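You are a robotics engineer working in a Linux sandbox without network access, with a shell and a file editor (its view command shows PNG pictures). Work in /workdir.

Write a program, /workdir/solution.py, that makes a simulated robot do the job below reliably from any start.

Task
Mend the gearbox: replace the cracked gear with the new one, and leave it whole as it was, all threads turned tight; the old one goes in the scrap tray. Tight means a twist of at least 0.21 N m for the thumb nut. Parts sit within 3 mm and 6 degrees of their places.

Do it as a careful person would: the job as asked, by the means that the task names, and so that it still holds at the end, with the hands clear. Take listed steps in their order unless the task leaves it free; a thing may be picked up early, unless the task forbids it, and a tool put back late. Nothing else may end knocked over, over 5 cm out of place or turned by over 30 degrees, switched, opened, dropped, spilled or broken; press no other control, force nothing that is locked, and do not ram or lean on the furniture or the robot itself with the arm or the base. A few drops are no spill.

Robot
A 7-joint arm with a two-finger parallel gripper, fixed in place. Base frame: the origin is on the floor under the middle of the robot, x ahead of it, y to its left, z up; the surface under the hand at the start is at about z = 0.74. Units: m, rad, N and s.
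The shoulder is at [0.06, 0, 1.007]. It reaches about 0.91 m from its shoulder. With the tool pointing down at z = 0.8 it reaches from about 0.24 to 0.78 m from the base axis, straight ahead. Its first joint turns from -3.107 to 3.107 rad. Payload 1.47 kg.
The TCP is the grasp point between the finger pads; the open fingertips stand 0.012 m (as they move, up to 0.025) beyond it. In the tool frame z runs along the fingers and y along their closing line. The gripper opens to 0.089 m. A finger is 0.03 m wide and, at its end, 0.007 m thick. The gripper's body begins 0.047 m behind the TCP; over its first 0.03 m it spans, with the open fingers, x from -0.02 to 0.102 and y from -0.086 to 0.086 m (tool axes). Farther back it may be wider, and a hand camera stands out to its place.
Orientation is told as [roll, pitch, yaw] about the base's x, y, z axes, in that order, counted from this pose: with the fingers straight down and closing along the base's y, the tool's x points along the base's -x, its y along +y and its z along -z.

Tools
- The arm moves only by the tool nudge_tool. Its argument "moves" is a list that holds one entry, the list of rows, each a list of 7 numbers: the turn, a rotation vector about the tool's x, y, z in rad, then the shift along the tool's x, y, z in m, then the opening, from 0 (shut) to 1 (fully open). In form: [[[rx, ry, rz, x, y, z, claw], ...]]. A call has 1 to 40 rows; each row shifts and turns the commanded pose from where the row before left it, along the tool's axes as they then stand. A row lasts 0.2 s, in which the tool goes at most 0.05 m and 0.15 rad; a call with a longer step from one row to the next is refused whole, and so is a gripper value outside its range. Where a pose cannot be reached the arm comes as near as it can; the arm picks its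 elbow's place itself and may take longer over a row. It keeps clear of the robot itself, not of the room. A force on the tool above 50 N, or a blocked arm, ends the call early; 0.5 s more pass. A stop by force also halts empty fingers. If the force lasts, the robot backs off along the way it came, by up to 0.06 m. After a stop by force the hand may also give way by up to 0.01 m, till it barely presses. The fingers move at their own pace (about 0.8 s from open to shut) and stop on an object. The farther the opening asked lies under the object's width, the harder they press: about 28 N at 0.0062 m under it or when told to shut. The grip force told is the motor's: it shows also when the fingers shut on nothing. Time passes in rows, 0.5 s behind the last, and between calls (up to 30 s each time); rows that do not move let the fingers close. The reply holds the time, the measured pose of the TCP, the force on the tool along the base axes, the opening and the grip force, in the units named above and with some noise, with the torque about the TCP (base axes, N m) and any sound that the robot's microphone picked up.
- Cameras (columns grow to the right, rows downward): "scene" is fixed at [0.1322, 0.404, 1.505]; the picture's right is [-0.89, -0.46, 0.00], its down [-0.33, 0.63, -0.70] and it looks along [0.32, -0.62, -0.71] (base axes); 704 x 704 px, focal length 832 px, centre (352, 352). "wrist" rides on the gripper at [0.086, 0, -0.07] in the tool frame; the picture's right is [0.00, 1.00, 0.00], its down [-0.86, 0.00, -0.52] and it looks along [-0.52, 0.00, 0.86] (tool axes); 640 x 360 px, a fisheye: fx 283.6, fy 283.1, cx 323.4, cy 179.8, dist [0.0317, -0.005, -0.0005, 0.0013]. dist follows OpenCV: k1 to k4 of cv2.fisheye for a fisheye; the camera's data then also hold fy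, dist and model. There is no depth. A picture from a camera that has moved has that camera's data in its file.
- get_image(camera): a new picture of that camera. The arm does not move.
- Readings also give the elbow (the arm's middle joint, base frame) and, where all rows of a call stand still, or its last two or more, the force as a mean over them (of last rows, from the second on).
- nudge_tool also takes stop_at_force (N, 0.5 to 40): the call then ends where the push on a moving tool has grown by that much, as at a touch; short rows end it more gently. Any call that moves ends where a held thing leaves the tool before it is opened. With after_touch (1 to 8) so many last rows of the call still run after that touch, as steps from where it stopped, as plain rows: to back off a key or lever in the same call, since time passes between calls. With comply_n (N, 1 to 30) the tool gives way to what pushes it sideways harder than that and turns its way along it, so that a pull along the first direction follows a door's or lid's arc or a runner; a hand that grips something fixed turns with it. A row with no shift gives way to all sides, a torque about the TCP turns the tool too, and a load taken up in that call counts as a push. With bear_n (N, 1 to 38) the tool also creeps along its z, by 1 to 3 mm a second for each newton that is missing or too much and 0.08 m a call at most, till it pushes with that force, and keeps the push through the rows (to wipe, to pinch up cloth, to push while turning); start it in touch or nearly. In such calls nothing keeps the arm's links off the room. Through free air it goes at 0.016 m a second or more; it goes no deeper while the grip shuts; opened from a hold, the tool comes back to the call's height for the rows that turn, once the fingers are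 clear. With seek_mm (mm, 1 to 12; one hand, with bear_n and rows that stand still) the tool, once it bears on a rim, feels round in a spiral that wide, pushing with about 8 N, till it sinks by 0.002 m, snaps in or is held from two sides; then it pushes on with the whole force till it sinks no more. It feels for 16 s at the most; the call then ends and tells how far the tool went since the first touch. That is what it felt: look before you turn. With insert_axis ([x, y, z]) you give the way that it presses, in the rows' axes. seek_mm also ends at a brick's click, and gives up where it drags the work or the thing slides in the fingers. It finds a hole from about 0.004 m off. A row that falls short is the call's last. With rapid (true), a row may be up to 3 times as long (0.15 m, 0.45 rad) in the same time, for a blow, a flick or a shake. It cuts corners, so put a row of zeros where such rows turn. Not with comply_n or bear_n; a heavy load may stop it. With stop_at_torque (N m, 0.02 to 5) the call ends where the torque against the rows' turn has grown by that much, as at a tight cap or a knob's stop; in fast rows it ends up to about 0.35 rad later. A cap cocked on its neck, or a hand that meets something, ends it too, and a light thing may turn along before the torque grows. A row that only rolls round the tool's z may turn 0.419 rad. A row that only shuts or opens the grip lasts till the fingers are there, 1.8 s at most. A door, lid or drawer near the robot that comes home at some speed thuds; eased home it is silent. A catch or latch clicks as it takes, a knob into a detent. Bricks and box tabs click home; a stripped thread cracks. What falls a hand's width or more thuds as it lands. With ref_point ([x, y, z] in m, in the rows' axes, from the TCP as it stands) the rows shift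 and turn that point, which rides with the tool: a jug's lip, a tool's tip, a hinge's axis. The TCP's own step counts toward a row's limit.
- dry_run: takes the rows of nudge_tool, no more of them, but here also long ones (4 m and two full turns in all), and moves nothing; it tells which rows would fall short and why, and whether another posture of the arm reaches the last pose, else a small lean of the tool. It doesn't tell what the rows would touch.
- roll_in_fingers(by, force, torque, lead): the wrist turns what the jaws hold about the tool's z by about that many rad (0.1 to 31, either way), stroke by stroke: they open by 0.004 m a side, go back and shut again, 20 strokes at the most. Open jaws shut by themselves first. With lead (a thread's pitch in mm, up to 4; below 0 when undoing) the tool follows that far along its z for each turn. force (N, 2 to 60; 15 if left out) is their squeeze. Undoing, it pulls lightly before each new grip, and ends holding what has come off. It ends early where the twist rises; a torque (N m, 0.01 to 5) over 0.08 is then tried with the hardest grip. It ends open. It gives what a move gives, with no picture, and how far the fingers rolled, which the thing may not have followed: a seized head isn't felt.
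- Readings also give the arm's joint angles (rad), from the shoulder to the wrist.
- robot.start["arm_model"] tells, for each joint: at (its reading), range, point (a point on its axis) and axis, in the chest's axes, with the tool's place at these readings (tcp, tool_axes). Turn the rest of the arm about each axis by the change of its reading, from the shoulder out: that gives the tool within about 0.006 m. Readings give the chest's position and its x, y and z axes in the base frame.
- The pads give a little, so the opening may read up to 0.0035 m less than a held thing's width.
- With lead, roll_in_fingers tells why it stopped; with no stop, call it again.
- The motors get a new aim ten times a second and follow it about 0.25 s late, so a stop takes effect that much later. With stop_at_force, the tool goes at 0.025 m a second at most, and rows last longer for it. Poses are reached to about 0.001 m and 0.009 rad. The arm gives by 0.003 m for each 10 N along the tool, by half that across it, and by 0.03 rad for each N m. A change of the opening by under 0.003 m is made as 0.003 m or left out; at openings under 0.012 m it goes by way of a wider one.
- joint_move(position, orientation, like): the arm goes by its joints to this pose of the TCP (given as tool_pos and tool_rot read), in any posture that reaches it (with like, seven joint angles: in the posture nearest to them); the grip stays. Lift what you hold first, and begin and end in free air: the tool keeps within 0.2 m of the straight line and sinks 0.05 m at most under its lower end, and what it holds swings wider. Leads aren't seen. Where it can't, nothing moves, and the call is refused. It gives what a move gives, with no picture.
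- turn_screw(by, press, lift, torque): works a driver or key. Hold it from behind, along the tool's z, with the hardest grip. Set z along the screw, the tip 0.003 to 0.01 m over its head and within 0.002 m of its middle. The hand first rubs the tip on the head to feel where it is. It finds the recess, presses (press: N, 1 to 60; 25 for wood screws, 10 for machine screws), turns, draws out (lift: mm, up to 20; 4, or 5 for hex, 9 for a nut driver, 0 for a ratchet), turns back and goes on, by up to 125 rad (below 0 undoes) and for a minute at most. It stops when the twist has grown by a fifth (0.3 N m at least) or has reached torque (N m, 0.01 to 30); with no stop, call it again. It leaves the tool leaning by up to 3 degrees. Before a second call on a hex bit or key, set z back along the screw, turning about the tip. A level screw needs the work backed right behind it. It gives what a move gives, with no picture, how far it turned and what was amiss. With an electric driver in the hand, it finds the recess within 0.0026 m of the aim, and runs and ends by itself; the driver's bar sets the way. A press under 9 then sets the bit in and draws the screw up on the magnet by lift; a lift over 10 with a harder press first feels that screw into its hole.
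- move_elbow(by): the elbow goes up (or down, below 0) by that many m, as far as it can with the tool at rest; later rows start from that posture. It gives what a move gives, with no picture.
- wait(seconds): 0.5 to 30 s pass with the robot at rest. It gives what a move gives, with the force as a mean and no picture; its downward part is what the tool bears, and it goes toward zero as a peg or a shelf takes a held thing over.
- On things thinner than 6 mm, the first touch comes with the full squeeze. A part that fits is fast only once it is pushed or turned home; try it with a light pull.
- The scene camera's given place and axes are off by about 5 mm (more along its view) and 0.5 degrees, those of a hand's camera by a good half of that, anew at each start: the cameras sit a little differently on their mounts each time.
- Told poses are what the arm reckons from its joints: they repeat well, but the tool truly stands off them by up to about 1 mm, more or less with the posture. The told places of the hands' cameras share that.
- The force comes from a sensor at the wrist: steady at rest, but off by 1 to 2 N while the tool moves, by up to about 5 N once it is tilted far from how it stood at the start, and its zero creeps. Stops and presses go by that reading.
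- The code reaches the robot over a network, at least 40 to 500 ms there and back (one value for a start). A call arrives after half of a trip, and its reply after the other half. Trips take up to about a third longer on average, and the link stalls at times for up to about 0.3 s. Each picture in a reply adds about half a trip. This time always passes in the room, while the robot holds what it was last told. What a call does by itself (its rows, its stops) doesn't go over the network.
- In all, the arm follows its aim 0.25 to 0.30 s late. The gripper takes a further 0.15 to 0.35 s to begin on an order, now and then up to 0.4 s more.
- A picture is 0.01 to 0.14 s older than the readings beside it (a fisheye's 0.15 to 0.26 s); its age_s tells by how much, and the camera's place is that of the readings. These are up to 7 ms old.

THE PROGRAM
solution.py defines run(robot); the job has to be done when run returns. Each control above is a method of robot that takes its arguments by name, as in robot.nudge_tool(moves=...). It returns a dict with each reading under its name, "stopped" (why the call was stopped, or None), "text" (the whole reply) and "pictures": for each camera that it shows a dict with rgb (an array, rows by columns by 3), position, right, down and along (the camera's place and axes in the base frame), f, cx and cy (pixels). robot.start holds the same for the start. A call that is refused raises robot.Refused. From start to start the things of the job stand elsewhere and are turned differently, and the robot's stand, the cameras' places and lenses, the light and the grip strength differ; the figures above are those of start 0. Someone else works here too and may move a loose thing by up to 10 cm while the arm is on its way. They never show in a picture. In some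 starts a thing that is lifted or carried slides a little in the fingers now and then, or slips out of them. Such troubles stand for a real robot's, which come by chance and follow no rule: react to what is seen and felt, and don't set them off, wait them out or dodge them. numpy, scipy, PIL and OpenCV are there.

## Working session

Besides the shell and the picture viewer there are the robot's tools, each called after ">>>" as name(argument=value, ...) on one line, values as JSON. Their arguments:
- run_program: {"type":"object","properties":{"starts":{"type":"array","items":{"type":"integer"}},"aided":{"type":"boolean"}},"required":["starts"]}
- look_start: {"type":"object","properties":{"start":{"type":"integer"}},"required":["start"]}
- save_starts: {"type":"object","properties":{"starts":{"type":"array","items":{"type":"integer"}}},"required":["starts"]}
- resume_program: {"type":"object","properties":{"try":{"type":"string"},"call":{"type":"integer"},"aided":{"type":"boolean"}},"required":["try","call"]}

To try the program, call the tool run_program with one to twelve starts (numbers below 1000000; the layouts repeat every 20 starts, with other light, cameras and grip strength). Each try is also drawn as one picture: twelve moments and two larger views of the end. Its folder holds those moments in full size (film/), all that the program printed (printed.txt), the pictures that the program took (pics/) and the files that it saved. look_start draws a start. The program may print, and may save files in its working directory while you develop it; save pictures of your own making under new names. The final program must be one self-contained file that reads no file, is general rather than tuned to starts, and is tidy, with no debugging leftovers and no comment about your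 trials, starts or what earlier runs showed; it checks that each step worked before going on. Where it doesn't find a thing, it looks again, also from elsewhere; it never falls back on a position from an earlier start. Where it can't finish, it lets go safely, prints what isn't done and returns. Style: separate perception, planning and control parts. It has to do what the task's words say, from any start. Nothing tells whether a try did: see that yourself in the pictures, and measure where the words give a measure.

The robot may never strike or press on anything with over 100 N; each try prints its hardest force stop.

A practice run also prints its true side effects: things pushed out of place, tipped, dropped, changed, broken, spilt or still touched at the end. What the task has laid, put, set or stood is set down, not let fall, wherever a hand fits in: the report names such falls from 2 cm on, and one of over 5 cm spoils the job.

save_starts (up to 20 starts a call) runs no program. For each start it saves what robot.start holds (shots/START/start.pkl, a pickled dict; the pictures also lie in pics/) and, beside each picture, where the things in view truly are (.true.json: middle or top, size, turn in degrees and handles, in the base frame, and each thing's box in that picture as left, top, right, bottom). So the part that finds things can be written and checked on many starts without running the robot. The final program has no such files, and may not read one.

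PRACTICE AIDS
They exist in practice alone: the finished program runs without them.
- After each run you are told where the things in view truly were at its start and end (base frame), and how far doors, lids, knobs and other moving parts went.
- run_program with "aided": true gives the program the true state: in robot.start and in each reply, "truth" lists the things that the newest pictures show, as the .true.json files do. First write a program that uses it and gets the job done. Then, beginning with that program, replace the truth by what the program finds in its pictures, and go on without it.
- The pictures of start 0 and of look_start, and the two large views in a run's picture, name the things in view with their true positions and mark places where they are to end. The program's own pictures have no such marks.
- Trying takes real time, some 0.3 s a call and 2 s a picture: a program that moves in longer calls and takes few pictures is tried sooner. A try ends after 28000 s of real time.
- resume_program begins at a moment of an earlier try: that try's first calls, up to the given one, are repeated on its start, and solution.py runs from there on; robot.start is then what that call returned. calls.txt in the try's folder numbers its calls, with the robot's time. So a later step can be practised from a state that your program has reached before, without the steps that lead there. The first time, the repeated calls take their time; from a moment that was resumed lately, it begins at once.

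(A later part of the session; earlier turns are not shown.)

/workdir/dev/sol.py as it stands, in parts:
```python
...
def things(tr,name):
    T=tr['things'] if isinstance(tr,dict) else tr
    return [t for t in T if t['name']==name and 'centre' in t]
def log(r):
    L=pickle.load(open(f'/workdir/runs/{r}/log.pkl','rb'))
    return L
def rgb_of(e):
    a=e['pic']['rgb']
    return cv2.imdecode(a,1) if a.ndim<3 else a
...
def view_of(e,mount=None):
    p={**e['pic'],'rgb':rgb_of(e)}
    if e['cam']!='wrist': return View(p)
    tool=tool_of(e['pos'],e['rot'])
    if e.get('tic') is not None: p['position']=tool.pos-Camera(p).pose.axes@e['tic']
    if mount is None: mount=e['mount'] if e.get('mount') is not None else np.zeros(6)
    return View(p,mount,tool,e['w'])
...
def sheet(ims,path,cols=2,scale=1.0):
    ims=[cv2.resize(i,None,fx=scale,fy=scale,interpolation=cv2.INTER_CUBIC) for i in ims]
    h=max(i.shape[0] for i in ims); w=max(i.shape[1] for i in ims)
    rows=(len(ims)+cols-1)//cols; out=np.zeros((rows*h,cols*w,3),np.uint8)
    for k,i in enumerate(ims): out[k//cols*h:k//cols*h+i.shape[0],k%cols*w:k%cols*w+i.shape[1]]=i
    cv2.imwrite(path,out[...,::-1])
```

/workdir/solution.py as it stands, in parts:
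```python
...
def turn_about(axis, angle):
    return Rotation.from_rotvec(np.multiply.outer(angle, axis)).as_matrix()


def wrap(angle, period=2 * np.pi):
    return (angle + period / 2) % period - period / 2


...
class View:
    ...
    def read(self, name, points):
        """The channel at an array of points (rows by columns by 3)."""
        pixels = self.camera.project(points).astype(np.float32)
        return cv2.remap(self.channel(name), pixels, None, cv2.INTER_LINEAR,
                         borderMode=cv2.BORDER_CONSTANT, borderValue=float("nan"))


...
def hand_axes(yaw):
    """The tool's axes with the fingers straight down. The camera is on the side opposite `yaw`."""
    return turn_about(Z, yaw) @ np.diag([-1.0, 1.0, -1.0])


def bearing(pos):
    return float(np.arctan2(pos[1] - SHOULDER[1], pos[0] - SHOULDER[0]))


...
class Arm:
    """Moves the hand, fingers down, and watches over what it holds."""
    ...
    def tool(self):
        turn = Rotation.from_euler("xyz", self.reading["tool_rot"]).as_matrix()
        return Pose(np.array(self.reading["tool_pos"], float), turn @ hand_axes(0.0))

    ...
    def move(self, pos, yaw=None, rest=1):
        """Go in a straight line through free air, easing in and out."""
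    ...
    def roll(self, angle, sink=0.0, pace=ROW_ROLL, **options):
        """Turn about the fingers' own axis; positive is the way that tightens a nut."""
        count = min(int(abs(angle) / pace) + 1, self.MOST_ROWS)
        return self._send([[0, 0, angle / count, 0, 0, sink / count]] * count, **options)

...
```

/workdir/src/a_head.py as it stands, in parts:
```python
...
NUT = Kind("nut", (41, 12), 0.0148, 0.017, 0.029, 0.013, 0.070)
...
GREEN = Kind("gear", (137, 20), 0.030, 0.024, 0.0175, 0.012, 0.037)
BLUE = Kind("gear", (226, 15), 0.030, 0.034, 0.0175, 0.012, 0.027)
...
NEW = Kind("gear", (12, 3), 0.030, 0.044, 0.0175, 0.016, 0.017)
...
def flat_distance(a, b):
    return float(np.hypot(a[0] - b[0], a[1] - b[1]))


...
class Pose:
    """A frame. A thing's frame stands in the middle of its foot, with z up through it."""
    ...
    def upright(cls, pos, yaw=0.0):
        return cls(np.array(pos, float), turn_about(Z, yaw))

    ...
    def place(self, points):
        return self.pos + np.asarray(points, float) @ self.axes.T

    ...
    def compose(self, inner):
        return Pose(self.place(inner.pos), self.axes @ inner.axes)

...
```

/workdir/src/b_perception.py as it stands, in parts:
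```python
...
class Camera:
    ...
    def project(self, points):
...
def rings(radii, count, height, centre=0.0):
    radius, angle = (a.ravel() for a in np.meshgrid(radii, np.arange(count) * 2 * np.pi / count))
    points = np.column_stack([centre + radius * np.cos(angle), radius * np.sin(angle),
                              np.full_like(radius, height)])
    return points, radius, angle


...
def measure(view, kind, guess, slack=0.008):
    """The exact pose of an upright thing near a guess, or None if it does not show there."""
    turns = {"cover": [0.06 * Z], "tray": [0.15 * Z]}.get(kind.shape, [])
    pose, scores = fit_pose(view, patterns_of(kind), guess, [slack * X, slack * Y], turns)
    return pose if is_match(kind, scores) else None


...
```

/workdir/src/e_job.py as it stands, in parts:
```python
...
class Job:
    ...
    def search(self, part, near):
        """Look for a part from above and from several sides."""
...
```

```bash
cd /workdir && cat > dev/q.py <<'EOF'
import re,sys
last=None
for l in open(f'/workdir/runs/{sys.argv[1]}/trace.txt'):
    m=re.search(r'#(\d+) (\S+).*? p\[(.*?)\].* q(\S+ \S+ \S+ \S+ \S+ \S+ \S+)',l)
    if m:
        q=[float(x) for x in m[4].split()]
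        if last is None or abs(q[2]-last[2])>float(sys.argv[2]):
            print(m[1],m[2],m[3],q); last=q
EOF
python dev/q.py 013_start7 0.25; echo; python dev/q.py 013_start14 0.25
```

```text
2 9r 439.1, -253.2, 1050.8 [-1.9, -0.3, 1.2, 1.9, 0.3, 1.4, 1.6]
8 6r 489.0, -153.7, 1049.9 [-1.9, 0.6, 1.9, 1.9, -0.5, 1.5, -1.4]
37 15r 477.7, -302.0, 866.3 [-2.6, -1.2, 1.5, 1.9, 1.2, 1.5, 2.5]
41 14r 477.7, -301.9, 838.7 [-2.8, -0.6, 2.1, 2.0, 0.6, 0.9, -2.5]
43 16r 478.0, -302.1, 840.0 [-2.6, -1.2, 1.6, 1.9, 1.3, 1.5, 2.5]
46 14r 477.8, -301.8, 839.8 [-2.8, -0.6, 2.1, 2.0, 0.6, 0.9, -2.5]
48 16r 477.7, -301.8, 840.0 [-2.6, -1.3, 1.6, 1.9, 1.3, 1.5, 2.5]
51 14r 477.9, -301.9, 841.0 [-2.8, -0.6, 2.1, 2.0, 0.6, 0.9, -2.5]
53 16r 477.7, -301.8, 842.3 [-2.6, -1.3, 1.6, 1.9, 1.3, 1.5, 2.5]
56 14r 478.0, -301.8, 842.0 [-2.8, -0.6, 2.1, 2.0, 0.6, 1.0, -2.5]
58 16r 478.4, -302.2, 842.7 [-2.6, -1.3, 1.6, 1.9, 1.3, 1.5, 2.5]
61 14r 477.8, -301.9, 842.9 [-2.8, -0.6, 2.0, 2.0, 0.7, 1.0, -2.5]
65 16r 477.4, -302.1, 843.2 [-2.6, -1.3, 1.5, 1.9, 1.3, 1.5, 2.5]
68 14r 477.7, -301.8, 843.8 [-2.8, -0.6, 2.0, 2.0, 0.7, 1.0, -2.5]
72 16r 477.7, -302.5, 845.1 [-2.6, -1.3, 1.5, 1.9, 1.3, 1.5, 2.5]
75 14r 477.7, -301.6, 845.3 [-2.8, -0.6, 2.0, 2.0, 0.7, 1.0, -2.5]
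79 16r 477.6, -302.1, 845.7 [-2.6, -1.3, 1.5, 1.9, 1.3, 1.5, 2.5]
82 14r 477.9, -301.8, 846.8 [-2.8, -0.6, 2.0, 2.0, 0.7, 1.0, -2.5]
91 4r 423.5, -435.1, 865.7 [-3.0, -1.1, 1.7, 1.7, 1.1, 1.4, -2.7]
95 15r 477.4, -118.1, 865.5 [-2.1, -1.6, 1.3, 2.2, 1.4, 1.8, 2.7]
139 11r 373.7, -29.4, 768.3 [-1.5, -1.4, 1.6, 2.7, 1.5, 1.5, -2.4]
142 4r 372.7, -29.6, 866.1 [-1.5, -1.4, 1.2, 2.6, 1.2, 1.6, -2.4]
154 19r 362.3, -189.5, 776.1 [-2.1, -1.7, 1.5, 2.5, 1.6, 1.7, 0.1]
158 4r 362.4, -189.8, 865.8 [-2.2, -1.6, 1.2, 2.5, 1.3, 1.8, 0.0]
170 18r 368.6, -371.0, 789.4 [-2.8, -1.5, 1.5, 2.1, 1.5, 1.6, -0.1]
200 2r 477.9, -168.5, 894.5 [-2.3, -1.5, 1.2, 2.1, 1.3, 1.8, 0.3]
212 18r 515.8, -420.4, 869.9 [-3.1, -1.3, 1.6, 1.4, 1.3, 1.6, 0.2]

2 15r 393.3, 389.0, 1049.2 [2.0, 0.3, -1.3, 1.7, 0.3, 1.4, -2.1]
4 4r 393.4, 389.1, 1049.7 [2.1, 0.6, -1.6, 1.6, 0.6, 1.5, -0.7]
15 5r 386.2, 430.1, 912.1 [1.9, 0.7, -1.3, 1.8, 0.7, 1.2, -1.7]
23 6r 515.8, 300.2, 877.0 [1.7, 1.2, -1.6, 1.8, 1.2, 1.5, 1.8]
41 14r 516.7, 300.5, 839.7 [1.5, 0.8, -1.1, 1.8, 0.8, 1.1, -2.6]
43 16r 516.4, 300.4, 839.9 [1.6, 1.3, -1.6, 1.8, 1.3, 1.5, 2.6]
46 14r 516.3, 300.4, 840.6 [1.5, 0.8, -1.1, 1.8, 0.8, 1.1, -2.6]
48 16r 516.7, 300.9, 842.0 [1.6, 1.3, -1.6, 1.8, 1.3, 1.5, 2.6]
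51 14r 516.6, 300.4, 841.4 [1.5, 0.8, -1.2, 1.8, 0.8, 1.1, -2.6]
53 16r 516.1, 300.6, 841.8 [1.6, 1.3, -1.6, 1.8, 1.3, 1.5, 2.6]
57 14r 516.4, 300.4, 842.4 [1.5, 0.8, -1.2, 1.8, 0.8, 1.1, -2.6]
59 16r 516.1, 300.5, 843.0 [1.6, 1.3, -1.6, 1.8, 1.3, 1.5, 2.6]
62 14r 516.2, 300.6, 844.0 [1.5, 0.8, -1.2, 1.8, 0.8, 1.1, -2.6]
66 16r 516.2, 300.4, 844.7 [1.6, 1.3, -1.6, 1.8, 1.3, 1.6, 2.6]
69 14r 516.2, 300.5, 845.6 [1.6, 0.8, -1.2, 1.8, 0.8, 1.1, -2.6]
73 16r 516.2, 300.3, 846.3 [1.6, 1.3, -1.6, 1.8, 1.3, 1.6, 2.6]
76 14r 516.5, 300.3, 846.0 [1.6, 0.8, -1.2, 1.8, 0.8, 1.1, -2.6]
89 14r 387.9, 430.9, 866.2 [2.0, 1.3, -1.7, 1.8, 1.3, 1.6, 2.6]
94 14r 387.3, 430.7, 840.3 [1.9, 0.8, -1.2, 1.9, 0.9, 1.1, -2.6]
96 16r 386.7, 430.3, 840.0 [2.0, 1.4, -1.6, 1.8, 1.4, 1.6, 2.6]
99 14r 386.4, 430.7, 840.7 [1.9, 0.9, -1.2, 1.9, 0.9, 1.1, -2.6]
101 16r 386.7, 430.3, 840.6 [2.0, 1.4, -1.6, 1.8, 1.4, 1.6, 2.6]
105 14r 386.5, 430.8, 841.6 [1.9, 0.9, -1.3, 1.9, 0.9, 1.1, -2.6]
107 16r 387.1, 430.2, 842.6 [2.0, 1.4, -1.6, 1.8, 1.4, 1.6, 2.6]
111 14r 386.7, 430.7, 843.5 [1.9, 0.9, -1.3, 1.9, 0.9, 1.2, -2.6]
113 16r 386.7, 430.9, 843.9 [2.0, 1.4, -1.6, 1.8, 1.4, 1.6, 2.6]
117 14r 386.8, 430.7, 844.3 [1.9, 0.9, -1.3, 1.9, 0.9, 1.2, -2.6]
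121 16r 387.0, 430.4, 844.2 [2.0, 1.4, -1.6, 1.8, 1.4, 1.6, 2.6]
124 14r 386.7, 430.7, 845.5 [2.0, 0.9, -1.3, 1.9, 0.9, 1.2, -2.6]
128 16r 386.7, 430.5, 844.8 [2.0, 1.4, -1.6, 1.8, 1.4, 1.6, 2.6]
131 14r 386.7, 430.8, 846.8 [2.0, 0.9, -1.3, 1.9, 0.9, 1.2, -2.6]
135 6r 266.9, 430.0, 870.8 [1.8, 0.2, -0.7, 2.1, 0.2, 0.9, -2.0]
153 6r 370.8, 286.3, 867.8 [1.7, -0.0, -1.0, 2.4, -0.0, 0.8, -1.6]
183 6r 531.9, 455.5, 889.7 [1.2, 0.8, -0.7, 1.2, 0.5, 1.3, -1.8]
209 5r 305.2, 584.2, 930.7 [1.8, 0.8, -1.0, 1.3, 0.7, 1.4, 0.1]
219 9r 421.1, 395.3, 895.1 [1.9, 0.8, -1.4, 1.8, 0.9, 1.3, 1.0]
228 7r 532.2, 456.5, 867.1 [1.4, 1.1, -1.1, 1.2, 0.9, 1.4, 1.1]
238 6r 450.7, 365.5, 887.7 [1.8, 0.8, -1.4, 1.8, 0.9, 1.2, 1.0]
273 6r 370.2, 285.5, 866.6 [1.8, -0.0, -1.1, 2.4, -0.0, 0.8, 1.6]
278 4r 371.1, 284.6, 765.8 [1.6, 0.4, -0.8, 2.4, 0.5, 0.6, 1.1]
280 5r 370.5, 284.9, 868.6 [1.9, -0.0, -1.1, 2.4, -0.0, 0.8, 1.6]
298 6r 586.8, 186.8, 769.2 [1.1, 0.8, -0.8, 1.8, 0.7, 0.9, 0.9]
302 13r 517.1, 300.9, 869.9 [0.8, 0.4, -0.3, 1.9, 0.1, 0.9, -2.5]
311 18r 516.9, 300.7, 845.8 [1.4, 0.7, -1.0, 1.9, 0.7, 1.0, 2.5]
315 16r 517.1, 300.4, 845.8 [0.7, 0.4, -0.1, 1.9, 0.0, 0.9, -2.4]
317 14r 517.0, 300.5, 845.1 [1.4, 0.6, -1.0, 1.9, 0.6, 1.0, 2.4]
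319 16r 517.0, 300.2, 845.0 [0.6, 0.4, -0.1, 1.9, 0.0, 0.9, -2.4]
321 14r 516.9, 300.2, 844.1 [1.4, 0.6, -1.0, 1.9, 0.6, 1.0, 2.4]
323 16r 517.2, 299.6, 843.5 [0.7, 0.4, -0.1, 1.9, 0.0, 0.9, -2.4]
326 14r 516.5, 300.2, 842.7 [1.4, 0.6, -1.0, 1.9, 0.6, 1.0, 2.4]
328 16r 516.6, 300.5, 843.1 [0.7, 0.4, -0.1, 1.9, 0.0, 0.9, -2.4]
330 14r 516.5, 300.2, 842.5 [1.4, 0.6, -1.0, 1.9, 0.6, 1.0, 2.4]
332 16r 517.0, 300.6, 842.0 [0.6, 0.4, -0.1, 1.9, 0.0, 0.9, -2.4]
334 14r 516.9, 300.6, 841.1 [1.4, 0.6, -1.0, 1.9, 0.6, 1.0, 2.4]
336 16r 517.1, 300.1, 842.4 [0.6, 0.4, -0.1, 1.9, 0.0, 0.9, -2.4]
338 21r 516.8, 300.6, 841.4 [1.4, 0.6, -1.0, 1.9, 0.6, 1.0, 2.4]
340 16r 516.8, 300.4, 840.6 [0.6, 0.4, -0.1, 1.9, 0.0, 0.8, -2.4]
349 2r 516.7, 300.9, 866.4 [0.9, 0.4, -0.4, 1.9, 0.2, 0.9, 1.4]
353 8r 515.9, 300.5, 866.2 [0.5, 0.4, 0.1, 1.9, -0.1, 0.9, -1.6]
354 12r 266.8, 430.4, 867.2 [0.7, 0.2, 0.5, 2.2, -0.1, 0.8, -2.2]
363 5r 193.4, 401.5, 1050.1 [1.0, -0.2, 0.2, 2.0, 0.1, 1.3, 0.9]
378 11r 386.0, 429.7, 870.3 [0.4, 0.4, 0.6, 1.9, -0.3, 0.9, -2.6]
387 19r 386.8, 430.3, 844.5 [1.1, 0.4, -0.2, 1.9, 0.1, 0.8, 2.5]
391 16r 385.9, 430.5, 845.0 [0.3, 0.5, 0.6, 1.9, -0.3, 0.9, -2.5]
393 14r 386.6, 430.0, 844.1 [1.1, 0.4, -0.2, 1.9, 0.1, 0.8, 2.5]
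395 16r 385.7, 430.8, 843.8 [0.3, 0.5, 0.6, 1.9, -0.3, 0.9, -2.5]
397 14r 386.7, 430.2, 842.5 [1.1, 0.4, -0.2, 1.9, 0.1, 0.8, 2.5]
399 16r 386.3, 431.0, 843.5 [0.4, 0.5, 0.6, 1.9, -0.3, 0.9, -2.5]
401 14r 386.7, 430.6, 842.6 [1.1, 0.4, -0.2, 1.9, 0.1, 0.8, 2.5]
403 16r 386.3, 430.2, 842.6 [0.3, 0.5, 0.6, 1.9, -0.3, 0.9, -2.5]
405 14r 386.7, 430.5, 840.9 [1.1, 0.4, -0.2, 1.9, 0.1, 0.8, 2.5]
407 16r 386.3, 430.8, 840.9 [0.3, 0.5, 0.6, 1.9, -0.4, 0.9, -2.5]
409 22r 386.5, 430.5, 840.0 [1.1, 0.4, -0.2, 1.9, 0.1, 0.8, 2.5]
411 16r 386.7, 430.7, 839.2 [0.3, 0.5, 0.6, 1.9, -0.4, 0.9, -2.5]
413 22r 386.8, 430.7, 838.6 [1.1, 0.4, -0.2, 1.9, 0.1, 0.8, 2.5]
415 16r 386.2, 430.3, 839.0 [0.3, 0.5, 0.6, 1.9, -0.4, 0.9, -2.5]
419 6r 385.9, 430.7, 839.2 [0.6, 0.4, 0.3, 1.9, -0.2, 0.8, -0.6]
```

```bash
cd /workdir && cat > dev/build.sh <<'EOF'
#!/bin/bash
cd /workdir
if [ "$1" = clean ]; then cat src/[a-e]_*.py > solution.py; else cat src/[a-e]_*.py dev/trace.py "$@" > solution.py; fi
python -c "import ast;ast.parse(open('solution.py').read())" && wc -l solution.py
EOF
cat > dev/e10.py <<'EOF'

def run(robot):
    arm=Arm(robot)
    def show(t): r=arm.reading; print(t,'t%.1f'%r['clock'],np.round(r['tool_pos'],4),r['tool_rot'],np.round(r['joint angles'],1),r['elbow'],r['stopped'] or '')
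    show('start')
    arm.move([0.5,-0.2,1.0]); show('moved')
    arm.roll(-5.0,rest=1); show('rolled')
    arm.reading=robot.move_elbow(by=0.3); show('elbow'); print(arm.reading['text'][-300:])
    arm.roll(5.0,rest=1); show('rolled')
    arm.reading=robot.move_elbow(by=0.3); show('elbow')
    arm.roll(-2.5,rest=1); show('rolled')
    arm.move([0.4,0.1,0.95]); show('moved')
    arm.reading=robot.move_elbow(by=0.3); show('elbow')
    q=arm.reading['joint angles']; b=bearing(arm.tool.pos)
    arm.reading=robot.joint_move(position=arm.reading['tool_pos'],orientation=arm.reading['tool_rot'],like=[b,0.3,0,2.0,0,0.9,q[6]]); show('jm')
    arm.reading=robot.joint_move(position=[0.45,-0.1,0.95],orientation=[0,0,2.0],like=[-0.2,0.3,0,2.0,0,0.9,0]); show('jm')
    for rad in (0.36,0.45,0.55,0.65):
        arm.move([rad,0,0.92],np.pi)
        out=[]
        for lean in range(0,360,45):
            # hand's back leans toward heading `lean` by 62 degrees, camera on top
            h=turn_about(Z,np.radians(lean))[:,0]; c=np.cross(Z,h)
            yaw=np.radians(lean)
            turn=wrap(yaw-arm.yaw)
            A0=arm.tool.axes; A1=hand_axes(yaw); A2=turn_about(c,np.radians(62))@A1
            rows=[[0,0,-turn,0,0,0,1.0],[*Rotation.from_matrix(A1.T@A2).as_rotvec(),0,0,0,1.0],[0,0,0,*(A2.T@[0,0,-0.15]),1.0]]
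            r=robot.dry_run(moves=[rows])
            out.append((lean,round(A2[2,0],2),r['text'][:70]))
        print(rad,out if rad==0.36 else [(o[0],o[2][:24]) for o in out]); 
    print(r.keys(), r['text'])
EOF
dev/build.sh dev/e10.py
```

```text
1361 solution.py
```

>>> run_program(starts=[7], aided=true)

```text
start 7: the program ran to its end; ended at 41 s after 46 calls; force stops 0; side effects: none; picture: runs/014_start7/film.png
truly, at the start (base frame, m): new gear middle [0.514, -0.431, 0.762], turned -42.0 degrees; blue gear middle [0.478, -0.21, 0.784], turned -90.0 degrees; green gear middle [0.478, -0.252, 0.789], turned -90.0 degrees; acrylic cover middle [0.478, -0.21, 0.806], turned -90.0 degrees; thumb nut middle [0.478, -0.118, 0.818], turned -90.0 degrees; thumb nut middle [0.478, -0.302, 0.818], turned -90.0 degrees; cracked gear middle [0.478, -0.168, 0.779], turned -90.0 degrees; scrap tray top [0.528, 0.05, 0.744], turned -90.0 degrees; scrap tray middle [0.528, 0.05, 0.755], turned -90.0 degrees; gearbox leaflet middle [0.753, -0.142, 0.873], turned -88.0 degrees
truly, at the end (base frame, m): new gear middle [0.514, -0.431, 0.762], turned -42.0 degrees; blue gear middle [0.478, -0.21, 0.784], turned -90.0 degrees; green gear middle [0.478, -0.252, 0.789], turned -90.0 degrees; acrylic cover middle [0.478, -0.21, 0.806], turned -90.0 degrees; thumb nut middle [0.478, -0.118, 0.818], turned -90.0 degrees; thumb nut middle [0.478, -0.302, 0.818], turned -90.0 degrees; cracked gear middle [0.478, -0.168, 0.779], turned -90.0 degrees; scrap tray top [0.528, 0.05, 0.744], turned -90.0 degrees; gearbox leaflet middle [0.753, -0.142, 0.873], turned -88.0 degrees; scrap tray middle [0.528, 0.05, 0.755], turned -90.0 degrees
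ed as far as the arm can: row 1
chest position: [-0.0002, 0.0001, 1.0071]
chest axes: [[1.0, 0.0, 0.0], [0.0, 1.0, 0.0], [0.0, 0.0, 1.0]]
rolled t10.4 [ 0.5006 -0.2001  1.    ] [-0.002, -0.002, 0.0] [-2.2 -0.6  1.5  1.9  0.6  1.4  2.3] [0.1979, 0.101, 1.251] 
elbow t11.8 [ 0.5002 -0.2003  0.9996] [-0.002, 0.0, 0.002] [-2.2 -0.1  1.8  1.9  0.1  1.2  2.6] [0.1281, 0.0029, 1.2969] 
rolled t14.1 [ 0.5    -0.1997  1.0006] [0.002, -0.002, 2.499] [-2.4 -0.1  2.   1.9  0.1  1.2  0.2] [0.1219, -0.0099, 1.2981] 
moved t17.5 [0.4002 0.1004 0.9485] [0.002, 0.0, 2.497] [-2.3  0.4  2.6  2.5 -0.2  1.1  1.1] [0.026, -0.0761, 1.293] 
elbow t18.7 [0.3994 0.1001 0.9493] [0.0, 0.0, 2.501] [-2.6  0.4  2.9  2.5 -0.1  1.1  1. ] [0.013, -0.0421, 1.298] 
jm t23.1 [0.3992 0.1001 0.9492] [0.005, -0.003, 2.505] [ 0.3 -0.4  0.   2.5  0.   1.1  0.9] [0.0049, -0.015, 1.2989] 
jm t25.1 [ 0.4493 -0.1003  0.9497] [-0.001, 0.0, 2.0] [-0.8 -0.2  0.5  2.3  0.1  1.   0.8] [0.061, 0.033, 1.3029] 
0.36 [(0, np.float64(0.88), 'every row is in reach'), (45, np.float64(0.88), 'every row is in reach'), (90, np.float64(0.88), 'every row is in reach'), (135, np.float64(0.88), 'every row is in reach'), (180, np.float64(0.88), 'would fall short: row 2, 3 (row 2: joint 4 at its end (1 is at the sho'), (225, np.float64(0.88), 'every row is in reach'), (270, np.float64(0.88), 'every row is in reach'), (315, np.float64(0.88), 'every row is in reach')]
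0.45 [(0, 'every row is in reach'), (45, 'every row is in reach'), (90, 'every row is in reach'), (135, 'every row is in reach'), (180, 'every row is in reach'), (225, 'every row is in reach'), (270, 'every row is in reach'), (315, 'every row is in reach')]
0.55 [(0, 'would fall short: row 2,'), (45, 'every row is in reach'), (90, 'every row is in reach'), (135, 'every row is in reach'), (180, 'every row is in reach'), (225, 'every row is in reach'), (270, 'every row is in reach'), (315, 'every row is in reach')]
0.65 [(0, 'would fall short: row 2,'), (45, 'would fall short: row 2,'), (90, 'every row is in reach'), (135, 'every row is in reach'), (180, 'every row is in reach'), (225, 'every row is in reach'), (270, 'every row is in reach'), (315, 'would fall short: row 2,')]
dict_keys(['stopped', 'text', 'would fall short', 'truth', 'pictures']) would fall short: row 2, 3 (row 2: the arm is stretched; short by 0.0 m and 0.454 rad; no clear posture reaches the last pose from here; it does with the tool turned by [-0.14, -0.384, -0.332] rad about the base axes)
```

```bash
cd /workdir && python - <<'EOF'
exec(open('/workdir/dev/sol.py').read())
# overlay assumed profiles on close pictures
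prof={'new gear':[(0.030,0,0.008),(0.0165,0.008,0.020),(0.009,0.020,0.044)],'blue gear':[(0.030,0,0.008),(0.0165,0.008,0.020),(0.009,0.020,0.034)],'green gear':[(0.030,0,0.008),(0.009,0.008,0.024)],'thumb nut':[(0.008,0,0.006),(0.0148,0.006,0.017)]}
kinds={'new gear':NEW,'blue gear':BLUE,'green gear':GREEN,'thumb nut':NUT}
ims=[]
def add(e,name,pose):
    v=view_of(e); u=v.camera.project(pose.place([0,0,kinds[name].height/2])).astype(int); R=30 if name=='thumb nut' else 70
    big=cv2.copyMakeBorder(rgb_of(e),100,100,100,100,0)
    if name=='thumb nut' and e['held']: R=50
    S=420/(2*R); c=cv2.resize(big[u[1]+100-R:u[1]+100+R,u[0]+100-R:u[0]+100+R],(420,420),interpolation=cv2.INTER_CUBIC); c=np.clip(c*1.5,0,255).astype(np.uint8)
    for r,a,b in prof[name]:
        for z in (a,b):
            for p in (v.camera.project(pose.place(rings([r],36,z)[0]))-u+R+0.5)*S: cv2.circle(c,tuple(p.astype(int)),1,(255,255,255),-1)
    ims.append(c)
L=log('012_start4')
for name in ('new gear','blue gear','green gear'):
    best=None
    for e in L:
        if e['cam']!='wrist' or e['held'] or not e['mount'].any(): continue
        for t in things(e['truth'],name):
            d=np.linalg.norm(np.array(t['centre'])-e['pos'])
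            if t['foot_top_z'][0]<0.745 and (best is None or d<best[0]): best=(d,e,t)
    _,e,t=best; p=measure(view_of(e),kinds[name],Pose.upright([*t['centre'][:2],e['table']])); add(e,name,p)
L=log('012_start13')
e=L[43]; v=view_of(e); p=v.tool.compose(Pose(*e['in_hand'])); add(e,'thumb nut',Pose(p.place([0,0,0.017]),p.axes@np.diag([1,-1,-1])))
for i in (39,42):
    e=L[i]; t=min(things(e['truth'],'thumb nut'),key=lambda t:flat_distance(t['centre'],e['pos'])); p=measure(view_of(e),NUT,Pose.upright([*t['centre'][:2],e['table']]))
    if t['tilt']>90: p=Pose(p.place([0,0,0.017]),np.diag([1.,-1,-1]))
    add(e,'thumb nut',p)
sheet(ims,'/tmp/p.png',3)
EOF
```

```text
Traceback (most recent call last):
  File "<stdin>", line 27, in <module>
ValueError: min() iterable argument is empty
```

View /tmp/p.png

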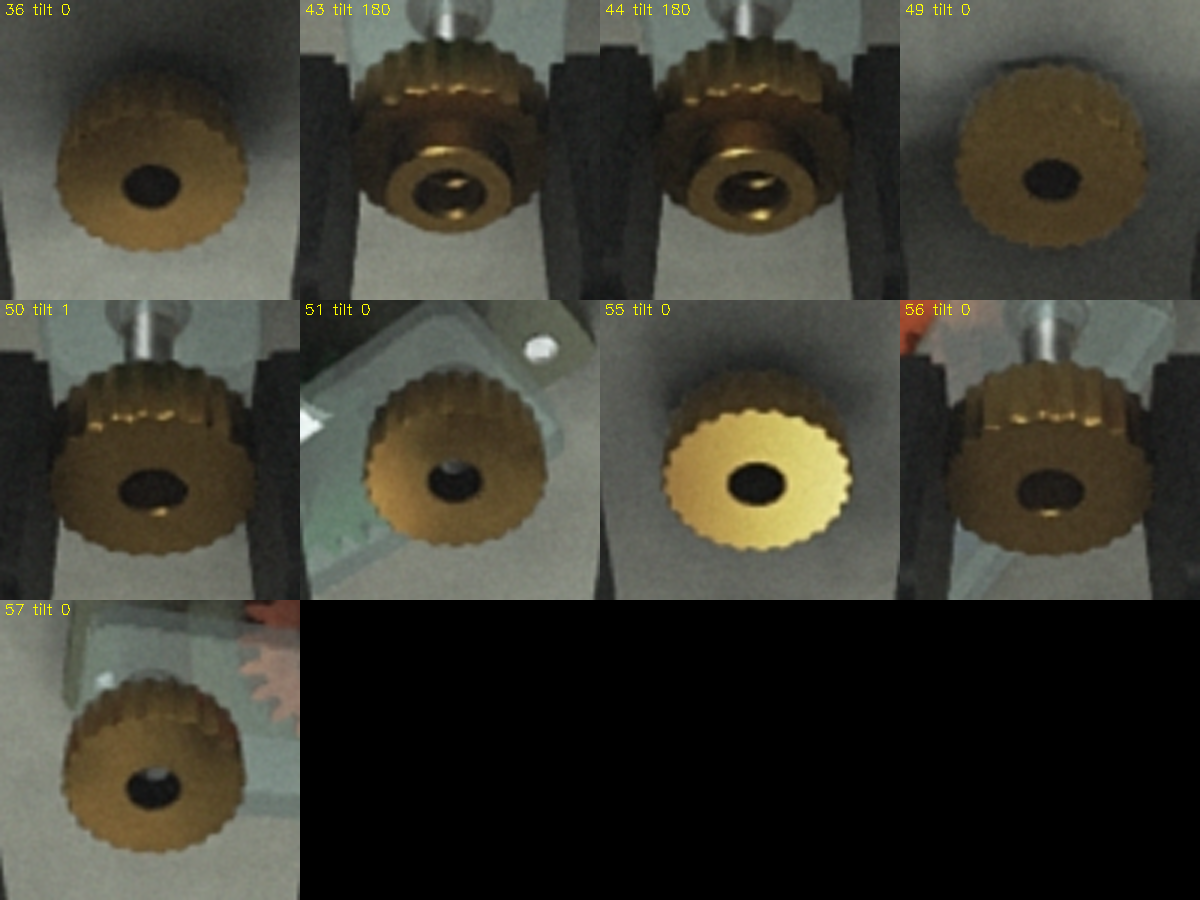

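```bash
cd /workdir && cat > /tmp/o.py <<'EOF'
exec(open('/workdir/dev/sol.py').read())
prof={'new gear':[(0.030,0,0.008),(0.0165,0.008,0.020),(0.009,0.020,0.044)],'blue gear':[(0.030,0,0.008),(0.0165,0.008,0.020),(0.009,0.020,0.034)],'green gear':[(0.030,0,0.008),(0.009,0.008,0.024)],'thumb nut':[(0.008,0,0.006),(0.0148,0.006,0.017)]}
kinds={'new gear':NEW,'blue gear':BLUE,'green gear':GREEN,'thumb nut':NUT}
ims=[]
def add(e,name,pose):
    v=view_of(e); u=v.camera.project(pose.place([0,0,kinds[name].height/2])).astype(int); R=45 if name=='thumb nut' else 70
    big=cv2.copyMakeBorder(rgb_of(e),100,100,100,100,0)
    S=420/(2*R); c=cv2.resize(big[u[1]+100-R:u[1]+100+R,u[0]+100-R:u[0]+100+R],(420,420),interpolation=cv2.INTER_CUBIC); c=np.clip(c*1.5,0,255).astype(np.uint8)
    for r,a,b in prof[name]:
        for z in (a,b):
            for p in (v.camera.project(pose.place(rings([r],36,z)[0]))-u+R+0.5)*S: cv2.circle(c,tuple(p.astype(int).tolist()),1,(255,255,255),-1)
    ims.append(c)
L=log('012_start4')
for name in ('new gear','blue gear','green gear'):
    best=None
    for e in L:
        if e['cam']!='wrist' or e['held'] or not e['mount'].any(): continue
        for t in things(e['truth'],name):
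            d=np.linalg.norm(np.array(t['centre'])-e['pos'])
            if t['foot_top_z'][0]<0.745 and (best is None or d<best[0]): best=(d,e,t)
    _,e,t=best; p=measure(view_of(e),kinds[name],Pose.upright([*t['centre'][:2],e['table']])); add(e,name,p)
L=log('012_start13')
e=L[43]; v=view_of(e); p=v.tool.compose(Pose(*e['in_hand'])); add(e,'thumb nut',Pose(p.place([0,0,0.017]),p.axes@np.diag([1,-1,-1])))
for i in (36,42):
    e=L[i]; print([ (t['name'],t.get('tilt')) for t in (e['truth']['things'] if isinstance(e['truth'],dict) else e['truth'])]); p=measure(view_of(e),NUT,Pose.upright([*e['pos'][:2],e['table']]))
    if i==42: p=Pose(p.place([0,0,0.017]),np.diag([1.,-1,-1]))
    add(e,'thumb nut',p)
sheet(ims,'/tmp/p.png',3)
EOF
python /tmp/o.py
```

```text
[('new gear', 0), ('blue gear', 0), ('green gear', 0), ('acrylic cover', 0), ('thumb nut', 0), ('thumb nut', 0), ('cracked gear', 0), ('scrap tray', None)]
[]
```

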